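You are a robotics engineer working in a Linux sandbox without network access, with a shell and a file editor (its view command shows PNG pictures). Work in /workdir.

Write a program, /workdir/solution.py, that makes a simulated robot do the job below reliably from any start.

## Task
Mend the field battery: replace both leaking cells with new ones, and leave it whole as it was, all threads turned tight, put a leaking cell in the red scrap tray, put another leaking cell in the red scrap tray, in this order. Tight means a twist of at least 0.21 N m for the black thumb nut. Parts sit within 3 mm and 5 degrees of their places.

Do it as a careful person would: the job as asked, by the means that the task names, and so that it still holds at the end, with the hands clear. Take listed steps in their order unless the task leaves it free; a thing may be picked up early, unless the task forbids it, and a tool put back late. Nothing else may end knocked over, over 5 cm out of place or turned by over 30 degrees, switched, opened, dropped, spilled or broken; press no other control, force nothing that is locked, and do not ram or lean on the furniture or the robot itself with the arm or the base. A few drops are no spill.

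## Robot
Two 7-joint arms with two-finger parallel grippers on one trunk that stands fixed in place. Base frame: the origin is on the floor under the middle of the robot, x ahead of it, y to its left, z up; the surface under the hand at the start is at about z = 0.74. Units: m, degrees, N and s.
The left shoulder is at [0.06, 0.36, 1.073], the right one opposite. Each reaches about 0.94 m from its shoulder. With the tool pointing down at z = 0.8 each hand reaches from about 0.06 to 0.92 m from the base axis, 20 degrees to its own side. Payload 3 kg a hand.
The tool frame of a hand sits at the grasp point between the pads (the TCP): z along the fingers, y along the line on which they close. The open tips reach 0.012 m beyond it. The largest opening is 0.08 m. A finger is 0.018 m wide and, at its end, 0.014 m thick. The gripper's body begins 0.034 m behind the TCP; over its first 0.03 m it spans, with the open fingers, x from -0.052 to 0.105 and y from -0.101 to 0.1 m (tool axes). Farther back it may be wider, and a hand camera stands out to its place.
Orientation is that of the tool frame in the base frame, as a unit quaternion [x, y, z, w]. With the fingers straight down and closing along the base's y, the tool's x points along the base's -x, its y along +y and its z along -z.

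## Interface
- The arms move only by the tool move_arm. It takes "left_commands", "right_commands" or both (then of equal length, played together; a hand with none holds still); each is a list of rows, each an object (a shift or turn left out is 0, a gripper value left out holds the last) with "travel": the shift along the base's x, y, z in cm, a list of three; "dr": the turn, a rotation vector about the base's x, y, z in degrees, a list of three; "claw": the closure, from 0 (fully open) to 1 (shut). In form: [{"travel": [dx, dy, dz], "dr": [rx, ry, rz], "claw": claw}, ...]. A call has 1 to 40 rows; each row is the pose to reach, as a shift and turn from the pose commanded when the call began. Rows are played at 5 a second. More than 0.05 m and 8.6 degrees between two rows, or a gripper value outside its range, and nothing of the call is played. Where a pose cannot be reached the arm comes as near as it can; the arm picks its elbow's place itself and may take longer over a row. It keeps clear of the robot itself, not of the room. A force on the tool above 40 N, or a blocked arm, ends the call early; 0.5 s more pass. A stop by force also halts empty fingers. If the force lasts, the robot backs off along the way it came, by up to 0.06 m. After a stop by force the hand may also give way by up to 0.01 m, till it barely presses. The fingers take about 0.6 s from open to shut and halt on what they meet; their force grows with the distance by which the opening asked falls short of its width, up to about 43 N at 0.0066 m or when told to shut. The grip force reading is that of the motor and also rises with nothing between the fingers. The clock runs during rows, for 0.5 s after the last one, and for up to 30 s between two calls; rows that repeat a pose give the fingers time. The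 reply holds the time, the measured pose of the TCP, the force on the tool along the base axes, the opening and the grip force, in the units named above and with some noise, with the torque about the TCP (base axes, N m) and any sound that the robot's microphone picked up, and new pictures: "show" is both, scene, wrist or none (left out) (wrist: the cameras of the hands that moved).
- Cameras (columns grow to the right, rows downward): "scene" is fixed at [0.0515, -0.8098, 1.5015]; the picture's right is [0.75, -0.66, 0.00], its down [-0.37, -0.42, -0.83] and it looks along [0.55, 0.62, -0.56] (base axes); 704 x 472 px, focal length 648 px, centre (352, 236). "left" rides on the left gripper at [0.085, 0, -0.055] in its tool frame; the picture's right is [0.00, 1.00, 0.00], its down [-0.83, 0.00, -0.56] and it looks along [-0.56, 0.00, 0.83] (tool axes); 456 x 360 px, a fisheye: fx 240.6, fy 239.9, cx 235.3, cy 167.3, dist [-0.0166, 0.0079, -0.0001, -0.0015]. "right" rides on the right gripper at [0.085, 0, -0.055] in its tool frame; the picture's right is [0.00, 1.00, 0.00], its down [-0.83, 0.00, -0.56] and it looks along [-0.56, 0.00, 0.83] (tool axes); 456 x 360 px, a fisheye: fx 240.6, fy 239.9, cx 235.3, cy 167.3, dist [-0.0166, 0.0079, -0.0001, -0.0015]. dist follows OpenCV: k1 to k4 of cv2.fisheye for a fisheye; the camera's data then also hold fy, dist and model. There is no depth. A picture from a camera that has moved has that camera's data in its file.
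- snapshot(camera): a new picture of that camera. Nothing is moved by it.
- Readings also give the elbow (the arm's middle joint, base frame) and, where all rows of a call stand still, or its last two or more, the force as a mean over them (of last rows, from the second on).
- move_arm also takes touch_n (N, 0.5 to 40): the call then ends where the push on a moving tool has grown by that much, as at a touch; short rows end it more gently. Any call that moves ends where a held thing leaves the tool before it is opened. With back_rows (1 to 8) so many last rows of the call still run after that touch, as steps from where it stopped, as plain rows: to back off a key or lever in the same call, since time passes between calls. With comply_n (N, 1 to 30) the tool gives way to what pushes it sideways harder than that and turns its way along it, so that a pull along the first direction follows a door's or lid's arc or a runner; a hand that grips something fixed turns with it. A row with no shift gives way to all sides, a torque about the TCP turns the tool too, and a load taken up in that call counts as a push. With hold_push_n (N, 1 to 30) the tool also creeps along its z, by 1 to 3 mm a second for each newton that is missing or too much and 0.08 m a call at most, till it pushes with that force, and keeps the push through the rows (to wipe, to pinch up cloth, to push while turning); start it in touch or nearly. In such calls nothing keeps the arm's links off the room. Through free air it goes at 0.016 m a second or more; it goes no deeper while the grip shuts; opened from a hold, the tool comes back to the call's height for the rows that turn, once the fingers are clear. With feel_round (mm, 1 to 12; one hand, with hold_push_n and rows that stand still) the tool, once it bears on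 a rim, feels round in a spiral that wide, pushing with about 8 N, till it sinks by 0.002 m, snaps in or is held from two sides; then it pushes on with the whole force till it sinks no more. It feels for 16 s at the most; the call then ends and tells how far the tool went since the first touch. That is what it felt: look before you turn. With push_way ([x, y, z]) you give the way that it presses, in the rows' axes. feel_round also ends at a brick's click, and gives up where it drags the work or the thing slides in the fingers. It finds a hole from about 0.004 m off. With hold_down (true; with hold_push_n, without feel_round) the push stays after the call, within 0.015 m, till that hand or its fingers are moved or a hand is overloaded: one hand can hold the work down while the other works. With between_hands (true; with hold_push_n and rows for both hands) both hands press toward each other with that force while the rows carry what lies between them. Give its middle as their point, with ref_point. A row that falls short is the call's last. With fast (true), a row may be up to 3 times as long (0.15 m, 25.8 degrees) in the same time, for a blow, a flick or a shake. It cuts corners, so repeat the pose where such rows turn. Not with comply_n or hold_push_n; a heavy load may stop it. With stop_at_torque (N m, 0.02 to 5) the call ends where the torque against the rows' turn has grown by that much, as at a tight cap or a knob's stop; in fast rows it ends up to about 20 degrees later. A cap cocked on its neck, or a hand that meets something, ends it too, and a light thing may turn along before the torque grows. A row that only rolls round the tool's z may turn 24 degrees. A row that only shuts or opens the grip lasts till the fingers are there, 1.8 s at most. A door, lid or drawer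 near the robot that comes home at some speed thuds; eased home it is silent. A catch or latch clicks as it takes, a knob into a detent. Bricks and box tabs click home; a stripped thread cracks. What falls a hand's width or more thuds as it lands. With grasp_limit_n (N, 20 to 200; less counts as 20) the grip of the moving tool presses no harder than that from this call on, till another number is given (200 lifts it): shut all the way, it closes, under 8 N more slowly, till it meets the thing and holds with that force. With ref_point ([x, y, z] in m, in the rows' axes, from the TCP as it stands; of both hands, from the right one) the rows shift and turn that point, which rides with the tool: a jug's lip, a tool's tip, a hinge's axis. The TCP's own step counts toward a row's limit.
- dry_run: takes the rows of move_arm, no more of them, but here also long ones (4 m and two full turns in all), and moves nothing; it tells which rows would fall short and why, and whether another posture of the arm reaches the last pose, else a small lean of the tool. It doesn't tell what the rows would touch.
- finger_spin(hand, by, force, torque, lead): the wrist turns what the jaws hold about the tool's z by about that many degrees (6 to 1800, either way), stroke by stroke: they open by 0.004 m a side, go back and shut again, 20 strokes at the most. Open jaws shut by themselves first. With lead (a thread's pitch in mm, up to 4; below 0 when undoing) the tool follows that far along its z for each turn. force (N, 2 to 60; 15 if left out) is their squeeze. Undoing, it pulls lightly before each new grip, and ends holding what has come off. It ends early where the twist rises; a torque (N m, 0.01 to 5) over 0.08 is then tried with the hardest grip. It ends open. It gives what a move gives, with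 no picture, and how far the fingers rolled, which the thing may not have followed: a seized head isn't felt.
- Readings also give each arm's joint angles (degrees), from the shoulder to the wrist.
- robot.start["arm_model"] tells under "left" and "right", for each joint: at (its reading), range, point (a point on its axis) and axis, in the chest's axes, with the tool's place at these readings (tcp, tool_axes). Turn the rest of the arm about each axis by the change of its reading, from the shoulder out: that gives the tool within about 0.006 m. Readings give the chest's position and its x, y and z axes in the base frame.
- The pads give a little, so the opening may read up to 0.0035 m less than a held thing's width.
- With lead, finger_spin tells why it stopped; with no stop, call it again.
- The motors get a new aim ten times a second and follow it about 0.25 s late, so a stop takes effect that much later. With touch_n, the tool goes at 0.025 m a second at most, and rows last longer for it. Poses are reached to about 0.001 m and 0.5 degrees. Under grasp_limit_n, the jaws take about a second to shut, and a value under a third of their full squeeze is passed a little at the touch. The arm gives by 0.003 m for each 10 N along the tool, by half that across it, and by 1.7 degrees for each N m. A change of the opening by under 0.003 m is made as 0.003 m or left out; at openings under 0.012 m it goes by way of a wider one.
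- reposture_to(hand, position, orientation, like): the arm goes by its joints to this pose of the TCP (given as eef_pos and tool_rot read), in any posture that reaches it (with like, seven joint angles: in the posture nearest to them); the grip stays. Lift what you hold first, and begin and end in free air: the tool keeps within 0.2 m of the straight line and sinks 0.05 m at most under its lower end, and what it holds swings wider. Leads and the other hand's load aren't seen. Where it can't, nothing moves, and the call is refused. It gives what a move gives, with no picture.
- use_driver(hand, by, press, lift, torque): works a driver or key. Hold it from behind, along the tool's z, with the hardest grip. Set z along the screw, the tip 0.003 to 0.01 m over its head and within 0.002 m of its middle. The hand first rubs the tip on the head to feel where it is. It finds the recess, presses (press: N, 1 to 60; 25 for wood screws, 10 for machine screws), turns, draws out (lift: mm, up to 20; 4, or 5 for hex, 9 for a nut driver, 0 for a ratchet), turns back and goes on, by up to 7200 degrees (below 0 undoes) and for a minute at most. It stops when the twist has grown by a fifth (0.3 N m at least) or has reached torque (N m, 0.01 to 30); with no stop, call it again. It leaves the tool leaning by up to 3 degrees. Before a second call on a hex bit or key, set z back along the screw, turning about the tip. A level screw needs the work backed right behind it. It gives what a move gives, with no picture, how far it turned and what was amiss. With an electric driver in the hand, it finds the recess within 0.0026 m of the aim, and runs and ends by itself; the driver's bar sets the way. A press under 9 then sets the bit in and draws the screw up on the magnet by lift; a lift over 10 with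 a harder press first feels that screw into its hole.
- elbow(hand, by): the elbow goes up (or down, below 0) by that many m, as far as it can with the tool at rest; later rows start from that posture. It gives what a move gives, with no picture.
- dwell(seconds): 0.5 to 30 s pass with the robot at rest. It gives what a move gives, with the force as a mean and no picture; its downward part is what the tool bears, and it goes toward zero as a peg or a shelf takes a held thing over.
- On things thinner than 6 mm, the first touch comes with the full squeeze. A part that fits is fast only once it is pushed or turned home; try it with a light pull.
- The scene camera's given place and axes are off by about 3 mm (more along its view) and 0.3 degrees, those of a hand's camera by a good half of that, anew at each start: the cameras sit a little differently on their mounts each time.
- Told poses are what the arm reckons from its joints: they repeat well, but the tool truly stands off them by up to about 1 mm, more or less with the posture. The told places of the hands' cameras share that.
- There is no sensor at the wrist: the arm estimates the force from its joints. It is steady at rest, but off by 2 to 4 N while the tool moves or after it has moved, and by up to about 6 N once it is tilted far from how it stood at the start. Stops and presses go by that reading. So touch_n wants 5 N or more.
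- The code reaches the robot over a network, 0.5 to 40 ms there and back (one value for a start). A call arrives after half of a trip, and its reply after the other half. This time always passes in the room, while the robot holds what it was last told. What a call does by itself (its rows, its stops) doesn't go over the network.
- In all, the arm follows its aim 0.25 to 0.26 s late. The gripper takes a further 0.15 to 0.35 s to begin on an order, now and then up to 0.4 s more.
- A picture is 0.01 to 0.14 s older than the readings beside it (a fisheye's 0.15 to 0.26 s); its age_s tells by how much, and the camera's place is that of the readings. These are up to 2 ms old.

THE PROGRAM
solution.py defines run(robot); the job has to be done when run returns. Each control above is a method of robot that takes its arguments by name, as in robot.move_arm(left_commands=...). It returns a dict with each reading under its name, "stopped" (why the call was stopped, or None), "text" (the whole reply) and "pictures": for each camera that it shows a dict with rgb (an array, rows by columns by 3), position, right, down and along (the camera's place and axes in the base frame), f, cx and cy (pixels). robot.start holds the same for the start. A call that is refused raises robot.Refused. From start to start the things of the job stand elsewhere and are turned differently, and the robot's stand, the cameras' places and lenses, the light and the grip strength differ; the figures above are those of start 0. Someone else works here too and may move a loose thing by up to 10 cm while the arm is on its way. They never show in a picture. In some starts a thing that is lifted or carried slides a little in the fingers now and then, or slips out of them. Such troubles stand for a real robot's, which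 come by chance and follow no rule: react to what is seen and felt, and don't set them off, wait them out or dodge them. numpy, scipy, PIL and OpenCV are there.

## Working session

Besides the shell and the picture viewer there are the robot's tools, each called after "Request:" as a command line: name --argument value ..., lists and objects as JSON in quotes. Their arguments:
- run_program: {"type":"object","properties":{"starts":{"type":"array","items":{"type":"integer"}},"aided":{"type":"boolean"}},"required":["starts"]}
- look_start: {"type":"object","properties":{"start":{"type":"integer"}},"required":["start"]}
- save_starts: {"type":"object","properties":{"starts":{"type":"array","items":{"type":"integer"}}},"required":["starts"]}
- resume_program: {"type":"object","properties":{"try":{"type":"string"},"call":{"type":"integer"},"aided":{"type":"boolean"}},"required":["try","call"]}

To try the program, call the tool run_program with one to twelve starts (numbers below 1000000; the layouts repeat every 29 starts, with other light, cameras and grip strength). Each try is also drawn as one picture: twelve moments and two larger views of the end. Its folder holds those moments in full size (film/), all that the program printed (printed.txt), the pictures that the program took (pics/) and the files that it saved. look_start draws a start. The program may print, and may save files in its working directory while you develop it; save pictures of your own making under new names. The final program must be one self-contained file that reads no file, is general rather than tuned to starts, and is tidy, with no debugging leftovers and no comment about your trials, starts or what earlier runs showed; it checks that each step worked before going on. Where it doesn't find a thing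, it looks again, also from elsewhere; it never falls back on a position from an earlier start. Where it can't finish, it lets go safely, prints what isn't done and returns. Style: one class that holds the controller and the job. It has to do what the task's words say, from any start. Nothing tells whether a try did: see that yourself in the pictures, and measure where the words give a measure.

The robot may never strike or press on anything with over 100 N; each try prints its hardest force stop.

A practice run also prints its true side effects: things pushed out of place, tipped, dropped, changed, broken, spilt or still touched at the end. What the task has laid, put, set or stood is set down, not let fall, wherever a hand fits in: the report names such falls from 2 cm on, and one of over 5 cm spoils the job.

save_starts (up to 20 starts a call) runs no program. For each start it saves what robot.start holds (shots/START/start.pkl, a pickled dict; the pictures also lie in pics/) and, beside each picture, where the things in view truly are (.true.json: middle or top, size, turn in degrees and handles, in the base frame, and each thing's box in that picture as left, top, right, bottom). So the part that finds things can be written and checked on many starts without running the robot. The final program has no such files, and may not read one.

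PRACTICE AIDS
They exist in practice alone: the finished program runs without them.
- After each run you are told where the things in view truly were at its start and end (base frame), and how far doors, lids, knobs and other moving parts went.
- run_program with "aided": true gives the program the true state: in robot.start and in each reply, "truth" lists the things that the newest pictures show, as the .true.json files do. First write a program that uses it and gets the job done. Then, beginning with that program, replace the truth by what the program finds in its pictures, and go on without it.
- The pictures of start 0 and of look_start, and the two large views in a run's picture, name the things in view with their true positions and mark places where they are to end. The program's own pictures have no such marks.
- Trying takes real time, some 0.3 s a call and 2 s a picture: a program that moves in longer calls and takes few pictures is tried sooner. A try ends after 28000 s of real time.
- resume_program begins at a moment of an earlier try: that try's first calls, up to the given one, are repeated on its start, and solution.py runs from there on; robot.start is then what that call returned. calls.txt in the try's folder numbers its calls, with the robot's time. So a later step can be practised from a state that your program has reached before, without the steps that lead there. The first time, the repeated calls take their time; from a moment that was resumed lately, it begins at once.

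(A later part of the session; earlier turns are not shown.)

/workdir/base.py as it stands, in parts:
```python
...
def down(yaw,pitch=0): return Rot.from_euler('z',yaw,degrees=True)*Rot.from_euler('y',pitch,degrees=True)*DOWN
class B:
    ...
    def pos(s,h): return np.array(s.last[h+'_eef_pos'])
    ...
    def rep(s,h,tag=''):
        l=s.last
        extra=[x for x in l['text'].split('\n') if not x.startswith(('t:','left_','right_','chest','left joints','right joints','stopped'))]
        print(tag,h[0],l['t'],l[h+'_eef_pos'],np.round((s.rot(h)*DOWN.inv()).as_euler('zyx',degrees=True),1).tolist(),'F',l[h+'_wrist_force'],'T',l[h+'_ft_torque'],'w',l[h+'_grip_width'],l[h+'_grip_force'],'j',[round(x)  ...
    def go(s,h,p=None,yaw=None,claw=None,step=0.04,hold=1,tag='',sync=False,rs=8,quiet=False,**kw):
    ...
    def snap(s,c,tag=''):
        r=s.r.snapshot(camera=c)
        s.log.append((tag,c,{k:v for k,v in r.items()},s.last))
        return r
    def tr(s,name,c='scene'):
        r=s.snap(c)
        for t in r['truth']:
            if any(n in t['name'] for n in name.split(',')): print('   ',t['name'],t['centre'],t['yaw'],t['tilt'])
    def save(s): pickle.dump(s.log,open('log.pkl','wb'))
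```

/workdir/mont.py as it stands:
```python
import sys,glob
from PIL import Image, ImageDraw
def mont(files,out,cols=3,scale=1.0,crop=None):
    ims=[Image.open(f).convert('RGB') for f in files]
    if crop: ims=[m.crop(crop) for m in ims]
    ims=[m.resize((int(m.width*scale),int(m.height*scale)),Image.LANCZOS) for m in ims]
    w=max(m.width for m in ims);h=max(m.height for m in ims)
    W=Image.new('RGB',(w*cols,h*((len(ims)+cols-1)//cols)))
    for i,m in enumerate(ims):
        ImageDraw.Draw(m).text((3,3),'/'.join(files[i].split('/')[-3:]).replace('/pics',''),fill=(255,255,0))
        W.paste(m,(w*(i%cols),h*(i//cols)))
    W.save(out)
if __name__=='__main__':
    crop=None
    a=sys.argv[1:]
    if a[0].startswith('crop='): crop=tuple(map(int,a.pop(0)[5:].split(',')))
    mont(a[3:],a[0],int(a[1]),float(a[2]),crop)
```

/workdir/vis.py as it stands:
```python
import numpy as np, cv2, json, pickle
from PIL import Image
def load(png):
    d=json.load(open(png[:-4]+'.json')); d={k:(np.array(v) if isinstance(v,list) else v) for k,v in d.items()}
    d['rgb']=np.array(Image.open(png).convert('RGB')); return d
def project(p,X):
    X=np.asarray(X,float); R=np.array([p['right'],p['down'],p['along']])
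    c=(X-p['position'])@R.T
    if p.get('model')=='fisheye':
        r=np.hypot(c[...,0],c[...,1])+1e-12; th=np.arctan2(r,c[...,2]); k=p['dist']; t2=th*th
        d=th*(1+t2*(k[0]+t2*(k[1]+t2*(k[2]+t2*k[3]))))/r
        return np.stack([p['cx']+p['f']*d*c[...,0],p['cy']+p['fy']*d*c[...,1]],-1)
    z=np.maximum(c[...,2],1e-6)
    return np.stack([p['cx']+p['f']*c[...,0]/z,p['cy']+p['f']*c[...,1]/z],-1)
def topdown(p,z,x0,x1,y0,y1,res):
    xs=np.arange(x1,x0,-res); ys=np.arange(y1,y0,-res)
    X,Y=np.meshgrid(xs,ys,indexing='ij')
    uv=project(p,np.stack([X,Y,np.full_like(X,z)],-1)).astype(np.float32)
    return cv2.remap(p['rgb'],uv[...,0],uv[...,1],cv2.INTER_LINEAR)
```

View /workdir/v/a.png

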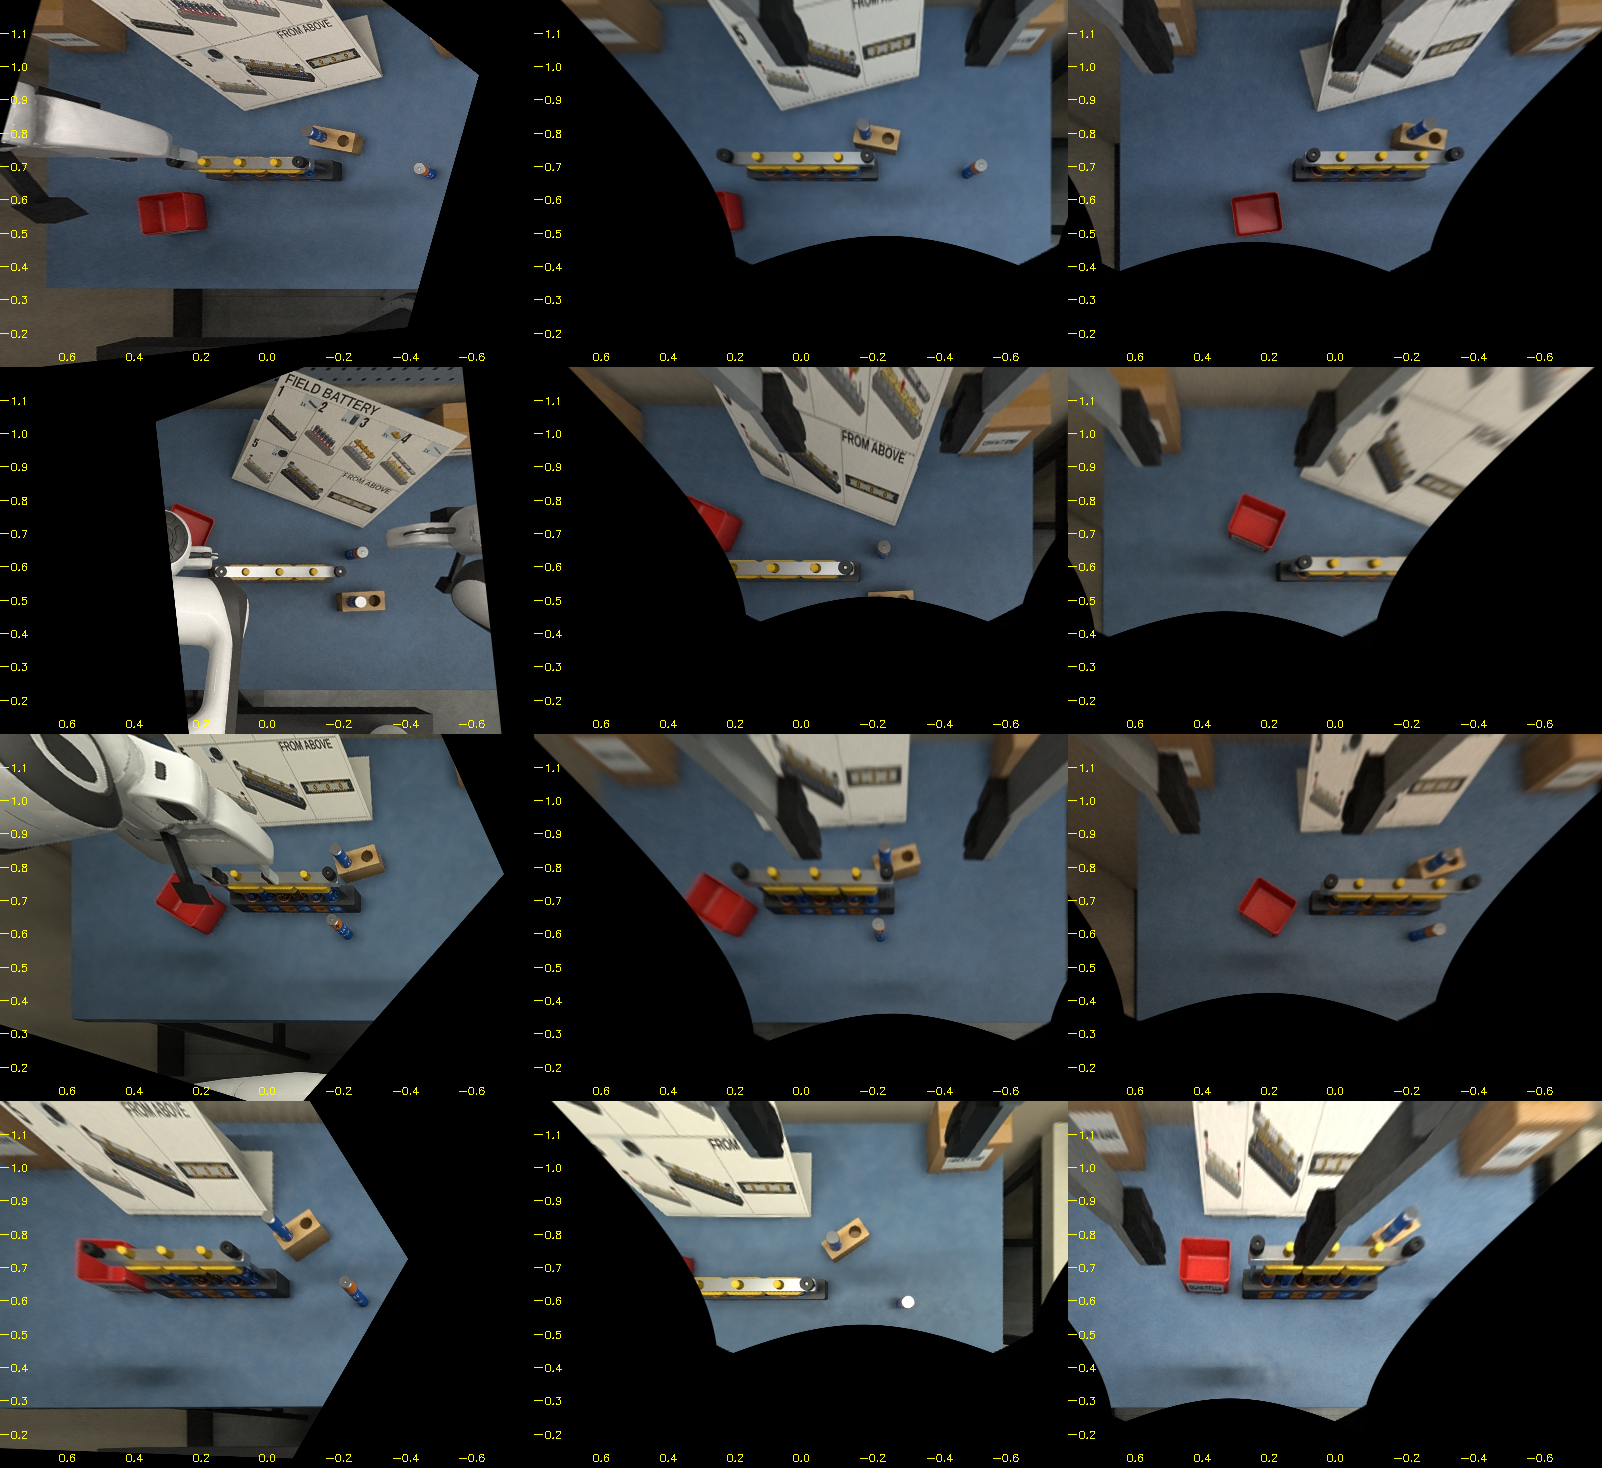

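Request:
resume_program --try "runs/007_start2" --call 75 --aided true

```text
start 2: the program ran to its end; ended at 370 s after 62 calls; force stops 1, the hardest at 42 N; side effects: cells leaky0 is still touched; picture: runs/008_start2/film.png
truly, at the start (base frame, m): blue dry cell middle [0.635, 0.115, 0.778], turned -90.0 degrees; blue dry cell middle [0.635, 0.069, 0.778], turned -90.0 degrees; blue dry cell middle [0.701, -0.275, 0.77], turned -118.0 degrees; blue dry cell middle [0.589, -0.272, 0.776], turned -103.0 degrees; blue dry cell middle [0.635, -0.069, 0.778], turned -90.0 degrees; blue dry cell middle [0.635, -0.115, 0.778], turned -90.0 degrees; yellow cell link middle [0.635, 0.092, 0.819], turned -90.0 degrees; yellow cell link middle [0.635, 0.0, 0.819], turned -90.0 degrees; yellow cell link middle [0.635, -0.092, 0.819], turned -90.0 degrees; clamp bar middle [0.635, 0.0, 0.82], turned -90.0 degrees; black thumb nut middle [0.635, 0.16, 0.833], turned -90.0 degrees; black thumb nut middle [0.635, -0.16, 0.833], turned -90.0 degrees; leaking cell middle [0.635, 0.023, 0.778], turned -90.0 degrees; leaking cell middle [0.635, -0.023, 0.778], turned -90.0 degrees; cells scrap top [0.662, 0.292, 0.744], turned -126.0 degrees; red scrap tray middle [0.662, 0.292, 0.76], turned -126.0 degrees
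truly, at the end (base frame, m): blue dry cell middle [0.635, 0.115, 0.778], turned -90.0 degrees; blue dry cell middle [0.635, 0.069, 0.778], turned -90.0 degrees; blue dry cell middle [0.701, -0.275, 0.77], turned -118.0 degrees; blue dry cell middle [0.589, -0.272, 0.776], turned -103.0 degrees; blue dry cell middle [0.634, -0.069, 0.778], turned -90.0 degrees; blue dry cell middle [0.634, -0.115, 0.778], turned -90.0 degrees; yellow cell link middle [0.635, 0.093, 0.819], turned -90.0 degrees; yellow cell link middle [0.44, 0.0, 0.758], turned -90.0 degrees; yellow cell link middle [0.634, -0.092, 0.819], turned -90.0 degrees; clamp bar middle [0.531, 0.051, 0.746], turned -90.0 degrees; black thumb nut middle [0.5, 0.24, 0.748], turned -19.0 degrees; black thumb nut middle [0.471, -0.159, 0.748], turned 95.0 degrees; leaking cell middle [0.635, 0.023, 0.818], turned -90.0 degrees; leaking cell middle [0.634, -0.023, 0.778], turned -90.0 degrees; cell holder middle [0.634, 0.0, 0.789], turned -90.0 degrees; leaflet middle [0.892, -0.043, 0.873], turned -78.0 degrees
0.0] w 0.0418 34.2 j [17, 33, 23, 129, -31, 24, -25]  ['stops so far: 1, the hardest at 42 N']
 r 351.5 [0.4401, -0.0008, 0.7524] [90.1, 0.4, -0.1] F [0.2, -0.5, 1.2] T [0.16, 0.19, 0.01] w 0.0418 34.8 j [18, 35, 22, 128, -32, 23, -24] stopped in row 6 (right hand): the force on the tool changed by as much as was asked; the commanded pose now lies on the row's line, as far along as the tool got ['stops so far: 1, the hardest at 42 N']
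 r 352.6 [0.4398, -0.0007, 0.7524] [90.1, 0.4, -0.1] F [0.5, -1.0, 1.2] T [0.18, 0.23, 0.05] w 0.0638 0.1 j [18, 35, 22, 128, -32, 23, -24]  ['stops so far: 1, the hardest at 42 N']
 r 353.8 [0.4395, -0.0003, 0.7993] [90.2, -0.2, 0.2] F [-0.2, -0.6, 0.4] T [0.07, 0.18, -0.08] w 0.0638 0.0 j [14, 28, 26, 131, -28, 26, -27]  ['stops so far: 1, the hardest at 42 N']
    yellow cell link [0.635, 0.093, 0.819] -90.0 0
    yellow cell link [0.44, 0.0, 0.758] -90.0 0
    yellow cell link [0.634, -0.092, 0.819] -90.0 0
 r 354.9 [0.4398, -0.0, 0.8797] [90.2, -0.2, 0.2] F [-0.4, -0.2, 0.9] T [-0.05, 0.13, -0.06] w 0.0638 0.0 j [8, 17, 35, 133, -17, 35, -35]  ['stops so far: 1, the hardest at 42 N']
 r 358.1 [0.674, -0.0003, 0.8796] [-0.1, -0.1, 0.1] F [-0.7, 0.8, 0.1] T [-0.08, -0.03, 0.06] w 0.0638 0.0 j [21, 42, 12, 87, -10, 52, 36]  ['stops so far: 1, the hardest at 42 N']
 r 361.3 [0.6339, 0.0227, 0.8599] [90.2, 0.1, 0.1] F [-0.1, 1.3, -1.3] T [-0.03, 0.01, -0.04] w 0.0558 0.1 j [11, 43, 27, 93, -24, 50, -43]  ['stops so far: 1, the hardest at 42 N']
 r 364.5 [0.6336, 0.0232, 0.8] [90.0, 0.1, 0.1] F [0.6, 1.1, 0.4] T [-0.18, 0.16, 0.01] w 0.0558 0.1 j [13, 49, 25, 91, -26, 45, -42]  ['stops so far: 1, the hardest at 42 N']
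dwell r 365.6 [0.6337, 0.0231, 0.8001] [90.0, 0.1, 0.1] F [0.5, 1.0, 0.5] T [-0.18, 0.15, 0.01] w 0.0558 0.1 j [13, 49, 25, 91, -26, 45, -42]  ['stops so far: 1, the hardest at 42 N']
 r 366.8 [0.6337, 0.0232, 0.8001] [90.0, 0.2, 0.1] F [0.6, 1.0, 0.4] T [-0.2, 0.17, 0.0] w 0.033 35.2 j [13, 49, 25, 91, -26, 46, -42]  ['stops so far: 1, the hardest at 42 N']
 r 369.1 [0.6343, 0.0233, 0.8402] [90.0, 0.1, 0.1] F [-0.4, 0.8, -1.1] T [-0.05, 0.19, 0.05] w 0.033 34.7 j [11, 45, 27, 92, -26, 49, -42]  ['stops so far: 1, the hardest at 42 N']
dwell r 370.2 [0.6343, 0.0233, 0.8402] [90.0, 0.1, 0.1] F [-0.3, 0.8, -1.2] T [-0.05, 0.2, 0.05] w 0.033 34.8 j [11, 45, 27, 92, -26, 49, -42]  ['stops so far: 1, the hardest at 42 N']
    leaking cell [0.635, 0.023, 0.818] -90.0 0
    leaking cell [0.634, -0.023, 0.778] -90.0 180
```

```bash
cd /workdir; cut -c1-200 runs/008_start2/printed.txt | sed 's/j \[.*\] //' | head -60; ls runs/008_start2/pics/*.png | tail -22 | xargs -n1 basename | tr '\n' ' '
```

```text
 l 302.5 [0.6349, 0.1602, 0.8838] [0.5, -0.1, 0.1] F [0.0, -0.2, -1.4] T [0.05, -0.08, 0.07] w 0.0293 34.2  
 l 304.0 [0.5001, 0.2394, 0.8805] [0.1, -0.1, 0.1] F [-0.7, -0.7, 0.0] T [0.09, -0.19, 0.03] w 0.0293 34.4  
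 l 305.4 [0.4994, 0.2405, 0.7651] [0.1, -0.1, 0.1] F [0.2, -0.4, 0.6] T [0.01, -0.11, 0.09] w 0.0293 34.2  
 l 307.1 [0.5012, 0.2399, 0.7541] [0.1, -0.2, 0.1] F [-0.5, 0.2, 2.1] T [-0.09, -0.16, 0.04] w 0.0293 33.9 stopped in row 6 (left hand): the force on the tool changed 
 l 308.1 [0.5001, 0.2402, 0.7544] [0.1, -0.2, 0.1] F [0.0, 0.0, 1.1] T [0.03, -0.11, 0.05] w 0.0481 0.1  
 l 309.2 [0.499, 0.2391, 0.7994] [0.0, 0.2, -0.0] F [-1.5, 0.9, 1.4] T [-0.13, -0.21, -0.01] w 0.0481 0.0  
 l 311.6 [0.4487, 0.3802, 1.0004] [0.1, 0.2, -0.0] F [0.1, -1.1, -0.6] T [0.1, -0.03, 0.03] w 0.0481 0.1  
 r 313.9 [0.6338, 0.0001, 0.9494] [0.1, 0.1, -0.1] F [0.6, -0.7, 0.1] T [-0.02, 0.24, -0.05] w 0.0517 0.1  
 r 317.1 [0.6346, 0.0008, 0.87] [90.0, 0.0, -0.3] F [0.8, 0.1, 1.5] T [-0.03, 0.29, 0.18] w 0.0517 0.1  
 r 318.5 [0.6349, 0.0003, 0.8285] [89.8, 0.0, -0.3] F [-0.2, 1.3, 1.3] T [-0.08, 0.2, 0.04] w 0.0517 0.2  
dwell r 319.6 [0.635, 0.0002, 0.8286] [89.8, 0.0, -0.3] F [0.0, 1.3, 1.4] T [-0.07, 0.21, 0.05] w 0.0517 0.1  
 r 321.4 [0.6349, 0.0003, 0.8285] [89.8, 0.0, -0.3] F [0.3, 1.3, 1.6] T [-0.09, 0.21, 0.08] w 0.0298 35.8  
 r 324.0 [0.6347, 0.0002, 0.8701] [89.8, 0.0, -0.3] F [0.8, -0.7, -1.3] T [0.07, 0.22, -0.12] w 0.0298 35.1  
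dwell r 325.1 [0.6346, 0.0002, 0.87] [89.8, 0.0, -0.3] F [0.8, -0.7, -1.4] T [0.06, 0.22, -0.11] w 0.0298 35.0  
    yellow cell link [0.635, 0.092, 0.819] -90.0 0
    yellow cell link [0.635, 0.0, 0.819] -90.0 0
    yellow cell link [0.634, -0.092, 0.819] -90.0 0
    clamp bar [0.635, 0.0, 0.861] -90.0 0
 r 326.6 [0.5303, 0.05, 0.8702] [90.0, 0.1, -0.2] F [-0.2, 0.6, -2.9] T [-0.06, 0.12, 0.02] w 0.0298 34.6  
 r 327.9 [0.5312, 0.0507, 0.779] [89.9, -0.4, -0.1] F [-0.8, 0.9, -0.1] T [-0.03, -0.12, 0.18] w 0.0298 35.1 stopped in row 4 (right hand): the force on the tool pass
 r 329.0 [0.5312, 0.051, 0.7795] [89.8, 0.0, -0.0] F [0.1, 0.7, -1.9] T [0.06, 0.16, 0.12] w 0.0298 35.3 stopped in row 2 (right hand): the force on the tool changed 
 r 330.1 [0.5312, 0.0506, 0.7792] [90.0, -0.1, -0.1] F [-1.0, 0.3, 1.9] T [-0.02, -0.14, 0.19] w 0.0519 0.0  ['stops so far: 1, the hardest at 42 N']
 r 331.1 [0.5295, 0.0492, 0.7988] [89.9, 0.2, -0.1] F [-0.2, -0.3, 0.7] T [0.01, 0.15, 0.08] w 0.0519 0.0  ['stops so far: 1, the hardest at 42 N']
    clamp bar [0.531, 0.051, 0.746] -90.0 0
 r 332.2 [0.5298, 0.049, 0.8792] [89.9, 0.2, -0.1] F [-1.9, 0.1, 1.3] T [-0.05, -0.1, -0.11] w 0.0519 0.0  ['stops so far: 1, the hardest at 42 N']
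 r 335.4 [0.5595, 0.0491, 0.899] [0.1, 0.1, 0.5] F [-1.8, -0.7, -0.8] T [0.03, -0.13, 0.01] w 0.0519 0.1  ['stops so far: 1, the hardest at 42 N']
 r 338.6 [0.6346, -0.0008, 0.869] [90.2, 0.5, -0.2] F [-2.0, -0.4, -0.1] T [0.03, 0.09, -0.1] w 0.0639 0.0  ['stops so far: 1, the hardest at 42 N']
 r 340.0 [0.634, -0.0001, 0.8135] [90.1, 0.5, -0.2] F [-0.2, 0.4, 1.3] T [0.01, 0.11, 0.04] w 0.0639 0.0  ['stops so far: 1, the hardest at 42 N']
dwell r 341.1 [0.634, -0.0002, 0.8136] [90.1, 0.5, -0.2] F [-0.1, 0.5, 1.3] T [0.0, 0.1, 0.04] w 0.0639 0.2  ['stops so far: 1, the hardest at 42 N']
 r 342.7 [0.634, -0.0002, 0.8136] [90.1, 0.5, -0.2] F [-0.2, 0.5, 1.3] T [0.01, 0.1, 0.04] w 0.0418 34.6  ['stops so far: 1, the hardest at 42 N']
 r 345.5 [0.6343, -0.0009, 0.8592] [90.1, 0.5, -0.2] F [-1.1, -2.6, -0.2] T [0.33, 0.06, -0.06] w 0.0418 34.7  ['stops so far: 1, the hardest at 42 N']
dwell r 346.5 [0.6343, -0.0008, 0.8591] [90.1, 0.5, -0.2] F [-1.1, -2.6, -0.2] T [0.34, 0.08, -0.06] w 0.0418 35.0  ['stops so far: 1, the hardest at 42 N']
    yellow cell link [0.635, 0.093, 0.819] -90.0 0
    yellow cell link [0.635, 0.0, 0.865] -90.0 0
    yellow cell link [0.634, -0.092, 0.819] -90.0 0
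    leaking cell [0.635, 0.023, 0.778] -90.0 0
    leaking cell [0.634, -0.023, 0.778] -90.0 180
 r 348.3 [0.4403, -0.0009, 0.8591] [90.1, 0.5, -0.2] F [-0.7, 0.2, 0.0] T [-0.08, 0.13, 0.03] w 0.0418 35.0  ['stops so far: 1, the hardest at 42 N']
 r 349.7 [0.4394, -0.001, 0.764] [90.1, 0.5, -0.2] F [-1.5, -0.6, 1.5] T [0.05, 0.02, 0.0] w 0.0418 34.2  ['stops so far: 1, the hardest at 42 N']
 r 351.5 [0.4401, -0.0008, 0.7524] [90.1, 0.4, -0.1] F [0.2, -0.5, 1.2] T [0.16, 0.19, 0.01] w 0.0418 34.8 stopped in row 6 (right hand): the force on the tool change
 r 352.6 [0.4398, -0.0007, 0.7524] [90.1, 0.4, -0.1] F [0.5, -1.0, 1.2] T [0.18, 0.23, 0.05] w 0.0638 0.1  ['stops so far: 1, the hardest at 42 N']
 r 353.8 [0.4395, -0.0003, 0.7993] [90.2, -0.2, 0.2] F [-0.2, -0.6, 0.4] T [0.07, 0.18, -0.08] w 0.0638 0.0  ['stops so far: 1, the hardest at 42 N']
    yellow cell link [0.635, 0.093, 0.819] -90.0 0
    yellow cell link [0.44, 0.0, 0.758] -90.0 0
    yellow cell link [0.634, -0.092, 0.819] -90.0 0
 r 354.9 [0.4398, -0.0, 0.8797] [90.2, -0.2, 0.2] F [-0.4, -0.2, 0.9] T [-0.05, 0.13, -0.06] w 0.0638 0.0  ['stops so far: 1, the hardest at 42 N']
 r 358.1 [0.674, -0.0003, 0.8796] [-0.1, -0.1, 0.1] F [-0.7, 0.8, 0.1] T [-0.08, -0.03, 0.06] w 0.0638 0.0  ['stops so far: 1, the hardest at 42 N']
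 r 361.3 [0.6339, 0.0227, 0.8599] [90.2, 0.1, 0.1] F [-0.1, 1.3, -1.3] T [-0.03, 0.01, -0.04] w 0.0558 0.1  ['stops so far: 1, the hardest at 42 N']
 r 364.5 [0.6336, 0.0232, 0.8] [90.0, 0.1, 0.1] F [0.6, 1.1, 0.4] T [-0.18, 0.16, 0.01] w 0.0558 0.1  ['stops so far: 1, the hardest at 42 N']
dwell r 365.6 [0.6337, 0.0231, 0.8001] [90.0, 0.1, 0.1] F [0.5, 1.0, 0.5] T [-0.18, 0.15, 0.01] w 0.0558 0.1  ['stops so far: 1, the hardest at 42 N']
 r 366.8 [0.6337, 0.0232, 0.8001] [90.0, 0.2, 0.1] F [0.6, 1.0, 0.4] T [-0.2, 0.17, 0.0] w 0.033 35.2  ['stops so far: 1, the hardest at 42 N']
 r 369.1 [0.6343, 0.0233, 0.8402] [90.0, 0.1, 0.1] F [-0.4, 0.8, -1.1] T [-0.05, 0.19, 0.05] w 0.033 34.7  ['stops so far: 1, the hardest at 42 N']
dwell r 370.2 [0.6343, 0.0233, 0.8402] [90.0, 0.1, 0.1] F [-0.3, 0.8, -1.2] T [-0.05, 0.2, 0.05] w 0.033 34.8  ['stops so far: 1, the hardest at 42 N']
    leaking cell [0.635, 0.023, 0.818] -90.0 0
    leaking cell [0.634, -0.023, 0.778] -90.0 180
102_left.png 105_right.png 108_right.png 110_right.png 113_right.png 116_right.png 119_right.png 123_right.png 125_right.png 128_right.png 130_right.png 132_right.png 135_right.png 138_right.png 141_right.png 146_right.png 148_right.png 150_right.png 152_right.png 154_right.png 157_right.png 160_right.png 
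```

```bash
cd /workdir; cd runs/008_start2/pics; python3 ../../../mont.py ../../../v/a.png 4 1.05 102_left.png 108_right.png 113_right.png 116_right.png 125_right.png 128_right.png 130_right.png 135_right.png 138_right.png 146_right.png 148_right.png 150_right.png 152_right.png 154_right.png 157_right.png 160_right.png
```

```text
(no output)
```

View /workdir/v/a.png

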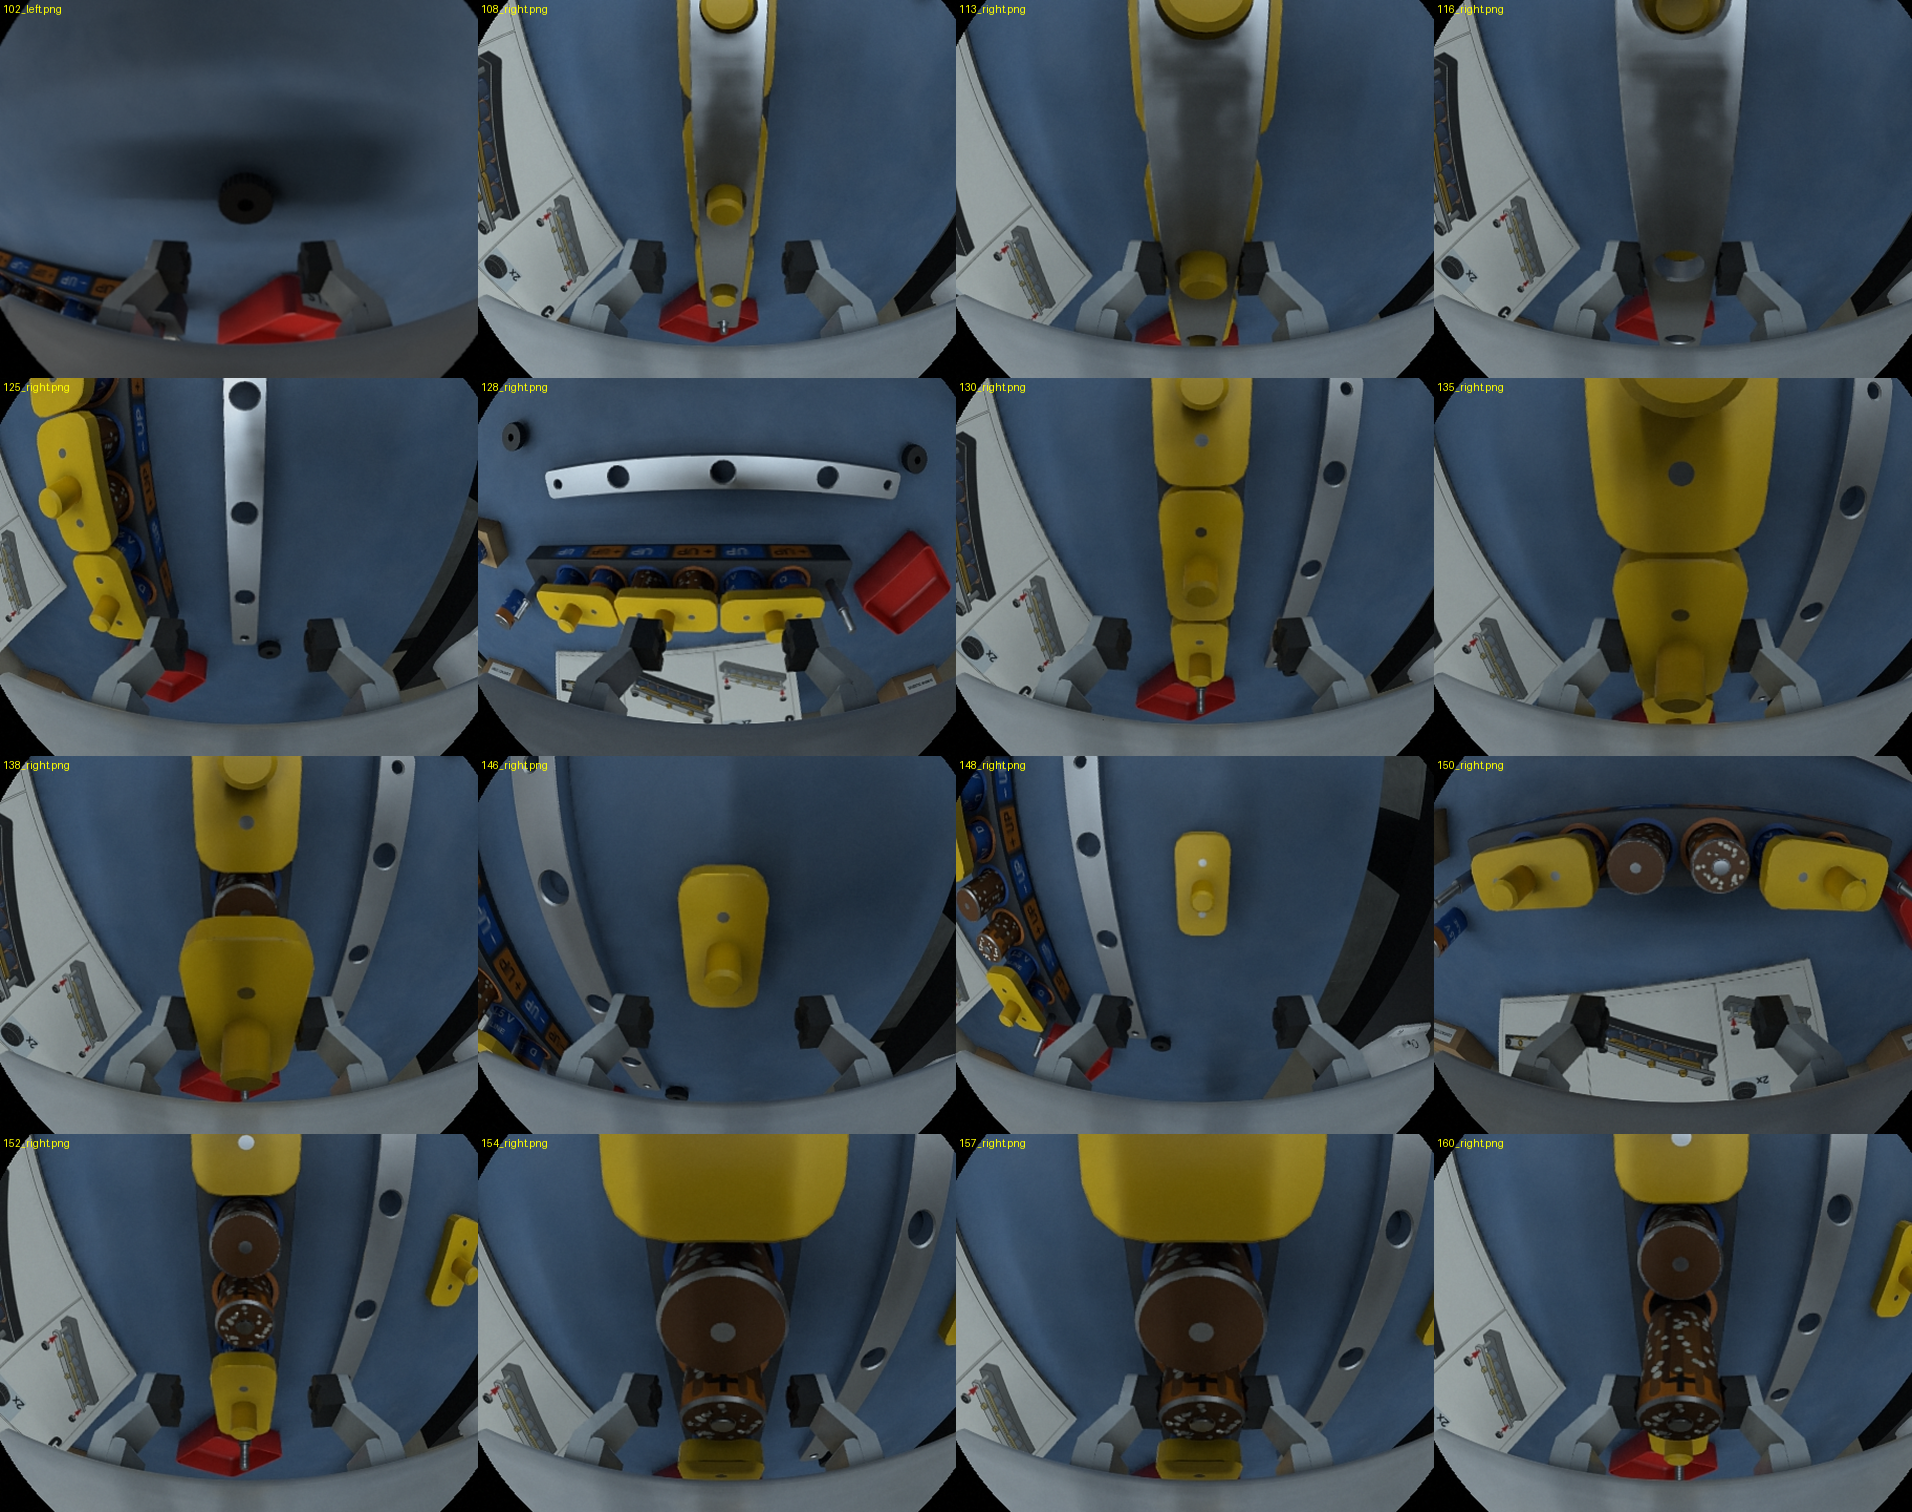

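```bash
cd /workdir
tail -4 runs/008_start2/calls.txt; cat > exp1.py <<'E'
def run(robot):
    b=B(robot)
    try: body(b)
    finally: b.save()
def body(b):
    h='right'; x=0.6345
    b.go(h,[x,0.023,0.90],90,quiet=True)
    b.go(h,[0.42,0.13,0.90],90,quiet=True); b.snap(h); b.go(h,[0.42,0.13,0.80],90,quiet=True)
    b.go(h,[0.42,0.13,0.78],90,touch_n=6,step=0.003)
    b.go(h,claw=0.3,hold=0,quiet=True); b.go(h,[0.42,0.13,0.86],90,quiet=True); b.snap(h)
    b.go(h,[x,-0.023,0.87],90,quiet=True); b.snap(h)
    b.go(h,[x,-0.023,0.80],90,step=0.005,touch_n=8); b.snap(h)
    b.go(h,claw=1,hold=0,quiet=True)
    b.go(h,[x,-0.023,0.90],90,step=0.02)
    b.go(h,[0.42,-0.10,0.90],90,quiet=True); b.snap(h); b.go(h,[0.42,-0.10,0.80],90,quiet=True)
    b.go(h,[0.42,-0.10,0.78],90,touch_n=6,step=0.003)
    b.go(h,claw=0.3,hold=0,quiet=True); b.go(h,[0.42,-0.10,0.87],90,quiet=True); b.snap(h)
    b.go(h,[x+0.05,0,0.88],0,quiet=True); b.snap(h)
    b.go(h,[0.701,-0.275,0.87],0,quiet=True); b.snap(h)
    b.go(h,[0.703,-0.275,0.792],0,step=0.02); b.snap(h)
    b.go(h,claw=1,hold=0); b.snap(h)
    b.go(h,[0.703,-0.275,0.90],0,quiet=True); b.tr('blue',h)
    b.go(h,[x,0.023,0.90],90,quiet=True); b.snap(h)
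    for dx,dy in((0,0.002),(0.0015,0),(0.003,0),(0,-0.003),(0,0.002)):
        b.go(h,[x+dx,0.023+dy,0.835],90,step=0.02,quiet=True); b.snap(h)
        b.go(h,[x+dx,0.023+dy,0.795],90,step=0.004,touch_n=8,tag=str((dx,dy))); b.tr('holder',h)
E
sed -i "s/\[:300\]/[:45]/; s/'j',\[round(x) for x in l\[h+'_joint angles'\]\],/'j7',l[h+'_joint angles'][6],/; s/'right joints','stopped'/'right joints','stop'/" base.py
cat base.py exp1.py > solution.py
```

```text
134 366.8 s snapshot
135 369.1 s move_arm
136 370.2 s dwell
137 370.2 s snapshot
```

Request:
resume_program --try "runs/008_start2" --call 135 --aided true

```text
start 2: the program ran to its end; ended at 423 s after 53 calls; force stops 1, the hardest at 42 N; side effects: cells is still touched; picture: runs/009_start2/film.png
truly, at the start (base frame, m): blue dry cell middle [0.635, 0.115, 0.778], turned -90.0 degrees; blue dry cell middle [0.635, 0.069, 0.778], turned -90.0 degrees; blue dry cell middle [0.701, -0.275, 0.77], turned -118.0 degrees; blue dry cell middle [0.589, -0.272, 0.776], turned -103.0 degrees; blue dry cell middle [0.635, -0.069, 0.778], turned -90.0 degrees; blue dry cell middle [0.635, -0.115, 0.778], turned -90.0 degrees; yellow cell link middle [0.635, 0.092, 0.819], turned -90.0 degrees; yellow cell link middle [0.635, 0.0, 0.819], turned -90.0 degrees; yellow cell link middle [0.635, -0.092, 0.819], turned -90.0 degrees; clamp bar middle [0.635, 0.0, 0.82], turned -90.0 degrees; black thumb nut middle [0.635, 0.16, 0.833], turned -90.0 degrees; black thumb nut middle [0.635, -0.16, 0.833], turned -90.0 degrees; leaking cell middle [0.635, 0.023, 0.778], turned -90.0 degrees; leaking cell middle [0.635, -0.023, 0.778], turned -90.0 degrees; cells scrap top [0.662, 0.292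, 0.744], turned -126.0 degrees; red scrap tray middle [0.662, 0.292, 0.76], turned -126.0 degrees
truly, at the end (base frame, m): blue dry cell middle [0.635, 0.115, 0.778], turned -90.0 degrees; blue dry cell middle [0.635, 0.069, 0.778], turned -90.0 degrees; blue dry cell middle [0.635, 0.024, 0.779], turned -29.0 degrees; blue dry cell middle [0.589, -0.272, 0.776], turned -103.0 degrees; blue dry cell middle [0.634, -0.069, 0.778], turned -90.0 degrees; blue dry cell middle [0.634, -0.115, 0.778], turned -90.0 degrees; yellow cell link middle [0.635, 0.093, 0.819], turned -90.0 degrees; yellow cell link middle [0.44, 0.0, 0.758], turned -90.0 degrees; yellow cell link middle [0.634, -0.092, 0.819], turned -90.0 degrees; clamp bar middle [0.531, 0.051, 0.746], turned -90.0 degrees; black thumb nut middle [0.5, 0.24, 0.748], turned -19.0 degrees; black thumb nut middle [0.471, -0.159, 0.748], turned 95.0 degrees; leaking cell middle [0.421, 0.13, 0.77], turned -90.0 degrees; leaking cell middle [0.42, -0.099, 0.77], turned -90.0 degrees; cell holder middle [0.634, 0.0, 0.789], turned -90.0 degrees; leaflet middle [0.892, -0.043, 0.873], turned -78.0 degrees
 r 375.2 [0.4205, 0.1304, 0.7921] [90.2, -0.2, -0.1] F [-1.1, -0.1, 0.3] T [0.04, -0.02, -0.04] w 0.033 35.2 j7 -16.5 stopped in row 5 (right hand): the force on t 
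 r 383.4 [0.634, -0.0236, 0.8004] [90.0, 0.3, -0.0] F [0.3, 0.6, 1.3] T [-0.03, 0.19, 0.03] w 0.0559 0.0 j7 -44.6  
 r 386.9 [0.6336, -0.0233, 0.9004] [90.0, 0.3, -0.0] F [0.7, -0.8, -2.6] T [0.16, 0.36, -0.02] w 0.033 34.9 j7 -47.4  
 r 391.7 [0.4196, -0.1004, 0.7924] [90.0, 0.2, 0.1] F [0.0, -2.5, 1.5] T [0.27, 0.17, 0.12] w 0.033 35.0 j7 -33.9 stopped in row 5 (right hand): the force on t 
 r 400.9 [0.7029, -0.275, 0.7917] [0.0, 0.1, -0.2] F [-2.0, 0.4, 0.8] T [-0.19, -0.1, 0.05] w 0.0559 0.1 j7 14.5  
 r 402.3 [0.7028, -0.2752, 0.7916] [0.0, 0.1, -0.2] F [-2.0, 0.7, 0.8] T [-0.2, -0.1, 0.04] w 0.0329 34.9 j7 14.5  
    blue dry cell [0.635, 0.115, 0.778] -90.0 0
    blue dry cell [0.635, 0.069, 0.778] -90.0 180
    blue dry cell [0.701, -0.275, 0.879] -118.0 0
    blue dry cell [0.589, -0.272, 0.776] -103.0 180
    blue dry cell [0.634, -0.069, 0.778] -90.0 0
    blue dry cell [0.634, -0.115, 0.778] -90.0 180
(0, 0.002) r 411.3 [0.635, 0.0253, 0.7995] [89.8, -0.1, -0.2] F [-1.6, -0.9, -1.0] T [0.12, -0.07, 0.1] w 0.0329 35.4 j7 -40.0 stopped in row 11 (right hand): the force on  
    cell holder [0.634, 0.0, 0.789] -90.0 0
(0.0015, 0) r 414.2 [0.6352, 0.0231, 0.8218] [90.0, -0.1, -0.2] F [-1.1, 0.7, -2.0] T [0.02, 0.04, 0.01] w 0.0329 35.0 j7 -40.8 stopped in row 6 (right hand): the force on t 
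    cell holder [0.634, 0.0, 0.789] -90.0 0
(0.003, 0) r 416.8 [0.6388, 0.0233, 0.8233] [90.0, -0.3, 0.3] F [-1.4, -0.2, -1.0] T [0.02, 0.03, 0.07] w 0.0329 34.8 j7 -41.2 stopped in row 5 (right hand): the force on t 
    cell holder [0.634, 0.0, 0.789] -90.0 0
(0, -0.003) r 419.5 [0.6345, 0.0189, 0.8233] [89.9, 0.4, 0.1] F [0.3, -0.2, 0.8] T [0.08, 0.2, 0.09] w 0.0329 34.8 j7 -41.4 stopped in row 5 (right hand): the force on t 
    cell holder [0.634, 0.0, 0.789] -90.0 0
(0, 0.002) r 423.4 [0.6344, 0.0257, 0.7992] [89.8, -0.1, -0.2] F [-1.0, 0.0, 0.3] T [0.05, 0.07, 0.18] w 0.0329 34.9 j7 -40.3 stopped in row 11 (right hand): the force on  
    cell holder [0.634, 0.0, 0.789] -90.0 0
```

```bash
cd /workdir; tail -2 runs/009_start2/calls.txt; cat > exp1.py <<'E'
def run(robot):
    b=B(robot)
    try: body(b)
    finally: b.save()
def body(b):
    h='right'; x=0.6345
    b.go(h,claw=0.3,hold=0,quiet=True); b.go(h,[x,0.025,0.88],90,quiet=True); b.snap(h)
    b.go(h,[0.589,-0.272,0.88],0,quiet=True); b.snap(h)
    b.go(h,[0.589,-0.272,0.798],0,step=0.02,quiet=True)
    b.go(h,claw=1,hold=0); b.go(h,[0.589,-0.272,0.90],0,step=0.02); b.tr('block',h)
    b.go(h,[x,-0.023,0.90],90,quiet=True); b.snap(h)
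    b.go(h,[x+0.002,-0.025,0.835],90,step=0.02,quiet=True); b.snap(h)
    b.go(h,[x+0.002,-0.025,0.795],90,step=0.004,touch_n=6)
    b.go(h,hold_push_n=8,feel_round=4,hold=2,sync=True); print(b.last['text'][-400:]); b.tr('holder',h)
    p=b.pos(h); b.go(h,[p[0],p[1],0.79],90,step=0.004,touch_n=8)
    b.go(h,claw=0.2,hold=0,quiet=True); b.go(h,[x,-0.023,0.88],90,quiet=True); b.tr('blue',h)
    b.go(h,[0.44,0,0.88],90,quiet=True); b.go(h,[0.44,0,0.7535],90,step=0.02); b.go(h,claw=1,hold=0)
    b.go(h,[0.44,0,0.87],90,quiet=True); b.go(h,[x,0,0.87],90,quiet=True); b.snap(h)
    for dx,dy in((0.001,0),(0.002,0),(0,0.001),(0,-0.002),(0,0)):
        b.go(h,[x+dx,dy,0.833],90,step=0.02,quiet=True)
        b.go(h,[x+dx,dy,0.808],90,step=0.004,touch_n=6,tag=str((dx,dy))); b.tr('holder',h)
    b.go(h,claw=0.3,hold=0,quiet=True); b.go(h,[x,0,0.88],90,quiet=True); b.tr('link',h)
E
cat base.py exp1.py > solution.py
```

```text
187 423.4 s move_arm
188 423.4 s snapshot
```

Request:
resume_program --try "runs/009_start2" --call 187 --aided true

```text
start 2: the program ran to its end; ended at 476 s after 44 calls; force stops 0; side effects: none; picture: runs/010_start2/film.png
truly, at the start (base frame, m): blue dry cell middle [0.635, 0.115, 0.778], turned -90.0 degrees; blue dry cell middle [0.635, 0.069, 0.778], turned -90.0 degrees; blue dry cell middle [0.701, -0.275, 0.77], turned -118.0 degrees; blue dry cell middle [0.589, -0.272, 0.776], turned -103.0 degrees; blue dry cell middle [0.635, -0.069, 0.778], turned -90.0 degrees; blue dry cell middle [0.635, -0.115, 0.778], turned -90.0 degrees; yellow cell link middle [0.635, 0.092, 0.819], turned -90.0 degrees; yellow cell link middle [0.635, 0.0, 0.819], turned -90.0 degrees; yellow cell link middle [0.635, -0.092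, 0.819], turned -90.0 degrees; clamp bar middle [0.635, 0.0, 0.82], turned -90.0 degrees; black thumb nut middle [0.635, 0.16, 0.833], turned -90.0 degrees; black thumb nut middle [0.635, -0.16, 0.833], turned -90.0 degrees; leaking cell middle [0.635, 0.023, 0.778], turned -90.0 degrees; leaking cell middle [0.635, -0.023, 0.778], turned -90.0 degrees; cells scrap top [0.662, 0.292, 0.744], turned -126.0 degrees; red scrap tray middle [0.662, 0.292, 0.76], turned -126.0 degrees
truly, at the end (base frame, m): blue dry cell middle [0.635, 0.115, 0.778], turned -90.0 degrees; blue dry cell middle [0.635, 0.069, 0.778], turned -90.0 degrees; blue dry cell middle [0.635, 0.023, 0.778], turned -28.0 degrees; blue dry cell middle [0.634, -0.022, 0.778], turned -13.0 degrees; blue dry cell middle [0.634, -0.069, 0.778], turned -90.0 degrees; blue dry cell middle [0.634, -0.115, 0.778], turned -90.0 degrees; yellow cell link middle [0.635, 0.093, 0.819], turned -90.0 degrees; yellow cell link middle [0.634, 0.0, 0.819], turned -90.0 degrees; yellow cell link middle [0.634, -0.091, 0.819], turned -90.0 degrees; clamp bar middle [0.531, 0.051, 0.746], turned -90.0 degrees; black thumb nut middle [0.5, 0.24, 0.748], turned -19.0 degrees; black thumb nut middle [0.471, -0.159, 0.748], turned 95.0 degrees; leaking cell middle [0.421, 0.13, 0.77], turned -90.0 degrees; leaking cell middle [0.42, -0.099, 0.77], turned -90.0 degrees; cells scrap top [0.662, 0.292, 0.744], turned -126.0 degrees; cell holder middle [0.634, 0.0, 0.789], turned -90.0 degrees
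.6 j7 -44.6 stopped in row 3 (right hand): it sank and be ['the right tool went since the first touch: [-0.0019, 0.0021, -0.0224]']
]
right joints allow a turn about the tool's z of: [200.0, -180.0]
the right tool went since the first touch: [-0.0019, 0.0021, -0.0224]
chest position: [0.0, 0.0001, 1.073]
chest axes: [[1.0, 0.0, 0.0], [0.0, 1.0, 0.0], [0.0, 0.0, 1.0]]
stops so far: 1, the hardest at 42 N
stopped in row 3 (right hand): it sank and bears again, or is held from two sides; the commanded pose is now the measured one
    cell holder [0.634, 0.0, 0.789] -90.0 0
 r 447.6 [0.6344, -0.0224, 0.7994] [89.9, -0.0, 0.2] F [-0.9, -2.1, 0.7] T [0.19, 0.06, 0.08] w 0.0324 34.7 j7 -43.8 stopped in row 3 (right hand): the force on t 
    blue dry cell [0.635, 0.115, 0.778] -90.0 0
    blue dry cell [0.635, 0.069, 0.778] -90.0 180
    blue dry cell [0.635, 0.024, 0.778] -29.0 0
    blue dry cell [0.635, -0.023, 0.778] -12.0 180
    blue dry cell [0.634, -0.069, 0.778] -90.0 0
    blue dry cell [0.634, -0.115, 0.778] -90.0 180
 r 453.9 [0.4407, 0.0007, 0.7531] [89.9, 0.0, -0.3] F [0.7, -0.4, 2.4] T [0.1, 0.33, 0.05] w 0.0643 0.1 j7 -22.6  
 r 455.6 [0.4405, 0.0002, 0.7531] [89.9, -0.1, -0.2] F [1.1, 0.1, 2.1] T [0.13, 0.36, 0.04] w 0.0417 34.9 j7 -22.5  
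(0.001, 0) r 462.1 [0.6358, 0.0007, 0.8146] [89.9, -0.1, -0.2] F [-1.3, 0.3, 0.4] T [0.13, 0.07, 0.03] w 0.0417 35.2 j7 -43.2 stopped in row 7 (right hand): the force on t 
    cell holder [0.634, 0.0, 0.789] -90.0 0
(0.002, 0) r 464.8 [0.6365, 0.0004, 0.8194] [89.9, 0.2, 0.0] F [1.1, -0.8, 0.3] T [0.1, 0.18, 0.09] w 0.0417 35.1 j7 -43.8 stopped in row 6 (right hand): the force on t 
    cell holder [0.634, 0.0, 0.789] -90.0 0
(0, 0.001) r 467.8 [0.6357, 0.0006, 0.8151] [90.4, 0.0, 0.2] F [0.0, 1.5, 0.4] T [-0.11, 0.1, 0.14] w 0.0417 35.1 j7 -44.0 stopped in row 8 (right hand): the force on t 
    cell holder [0.634, 0.0, 0.789] -90.0 0
(0, -0.002) r 470.3 [0.635, -0.0015, 0.825] [89.8, -0.2, -0.2] F [0.0, -0.4, 0.1] T [0.05, 0.19, -0.06] w 0.0417 35.4 j7 -43.6 stopped in row 5 (right hand): the force on t 
    cell holder [0.634, 0.0, 0.789] -90.0 0
(0, 0) r 473.4 [0.6342, -0.0005, 0.8148] [90.3, -0.1, -0.1] F [-0.3, 2.9, 1.3] T [-0.22, 0.17, 0.03] w 0.0417 35.1 j7 -43.7 stopped in row 7 (right hand): the force on t 
    cell holder [0.634, 0.0, 0.789] -90.0 0
    yellow cell link [0.635, 0.093, 0.819] -90.0 0
    yellow cell link [0.634, 0.0, 0.819] -90.0 0
    yellow cell link [0.634, -0.091, 0.819] -90.0 0
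```

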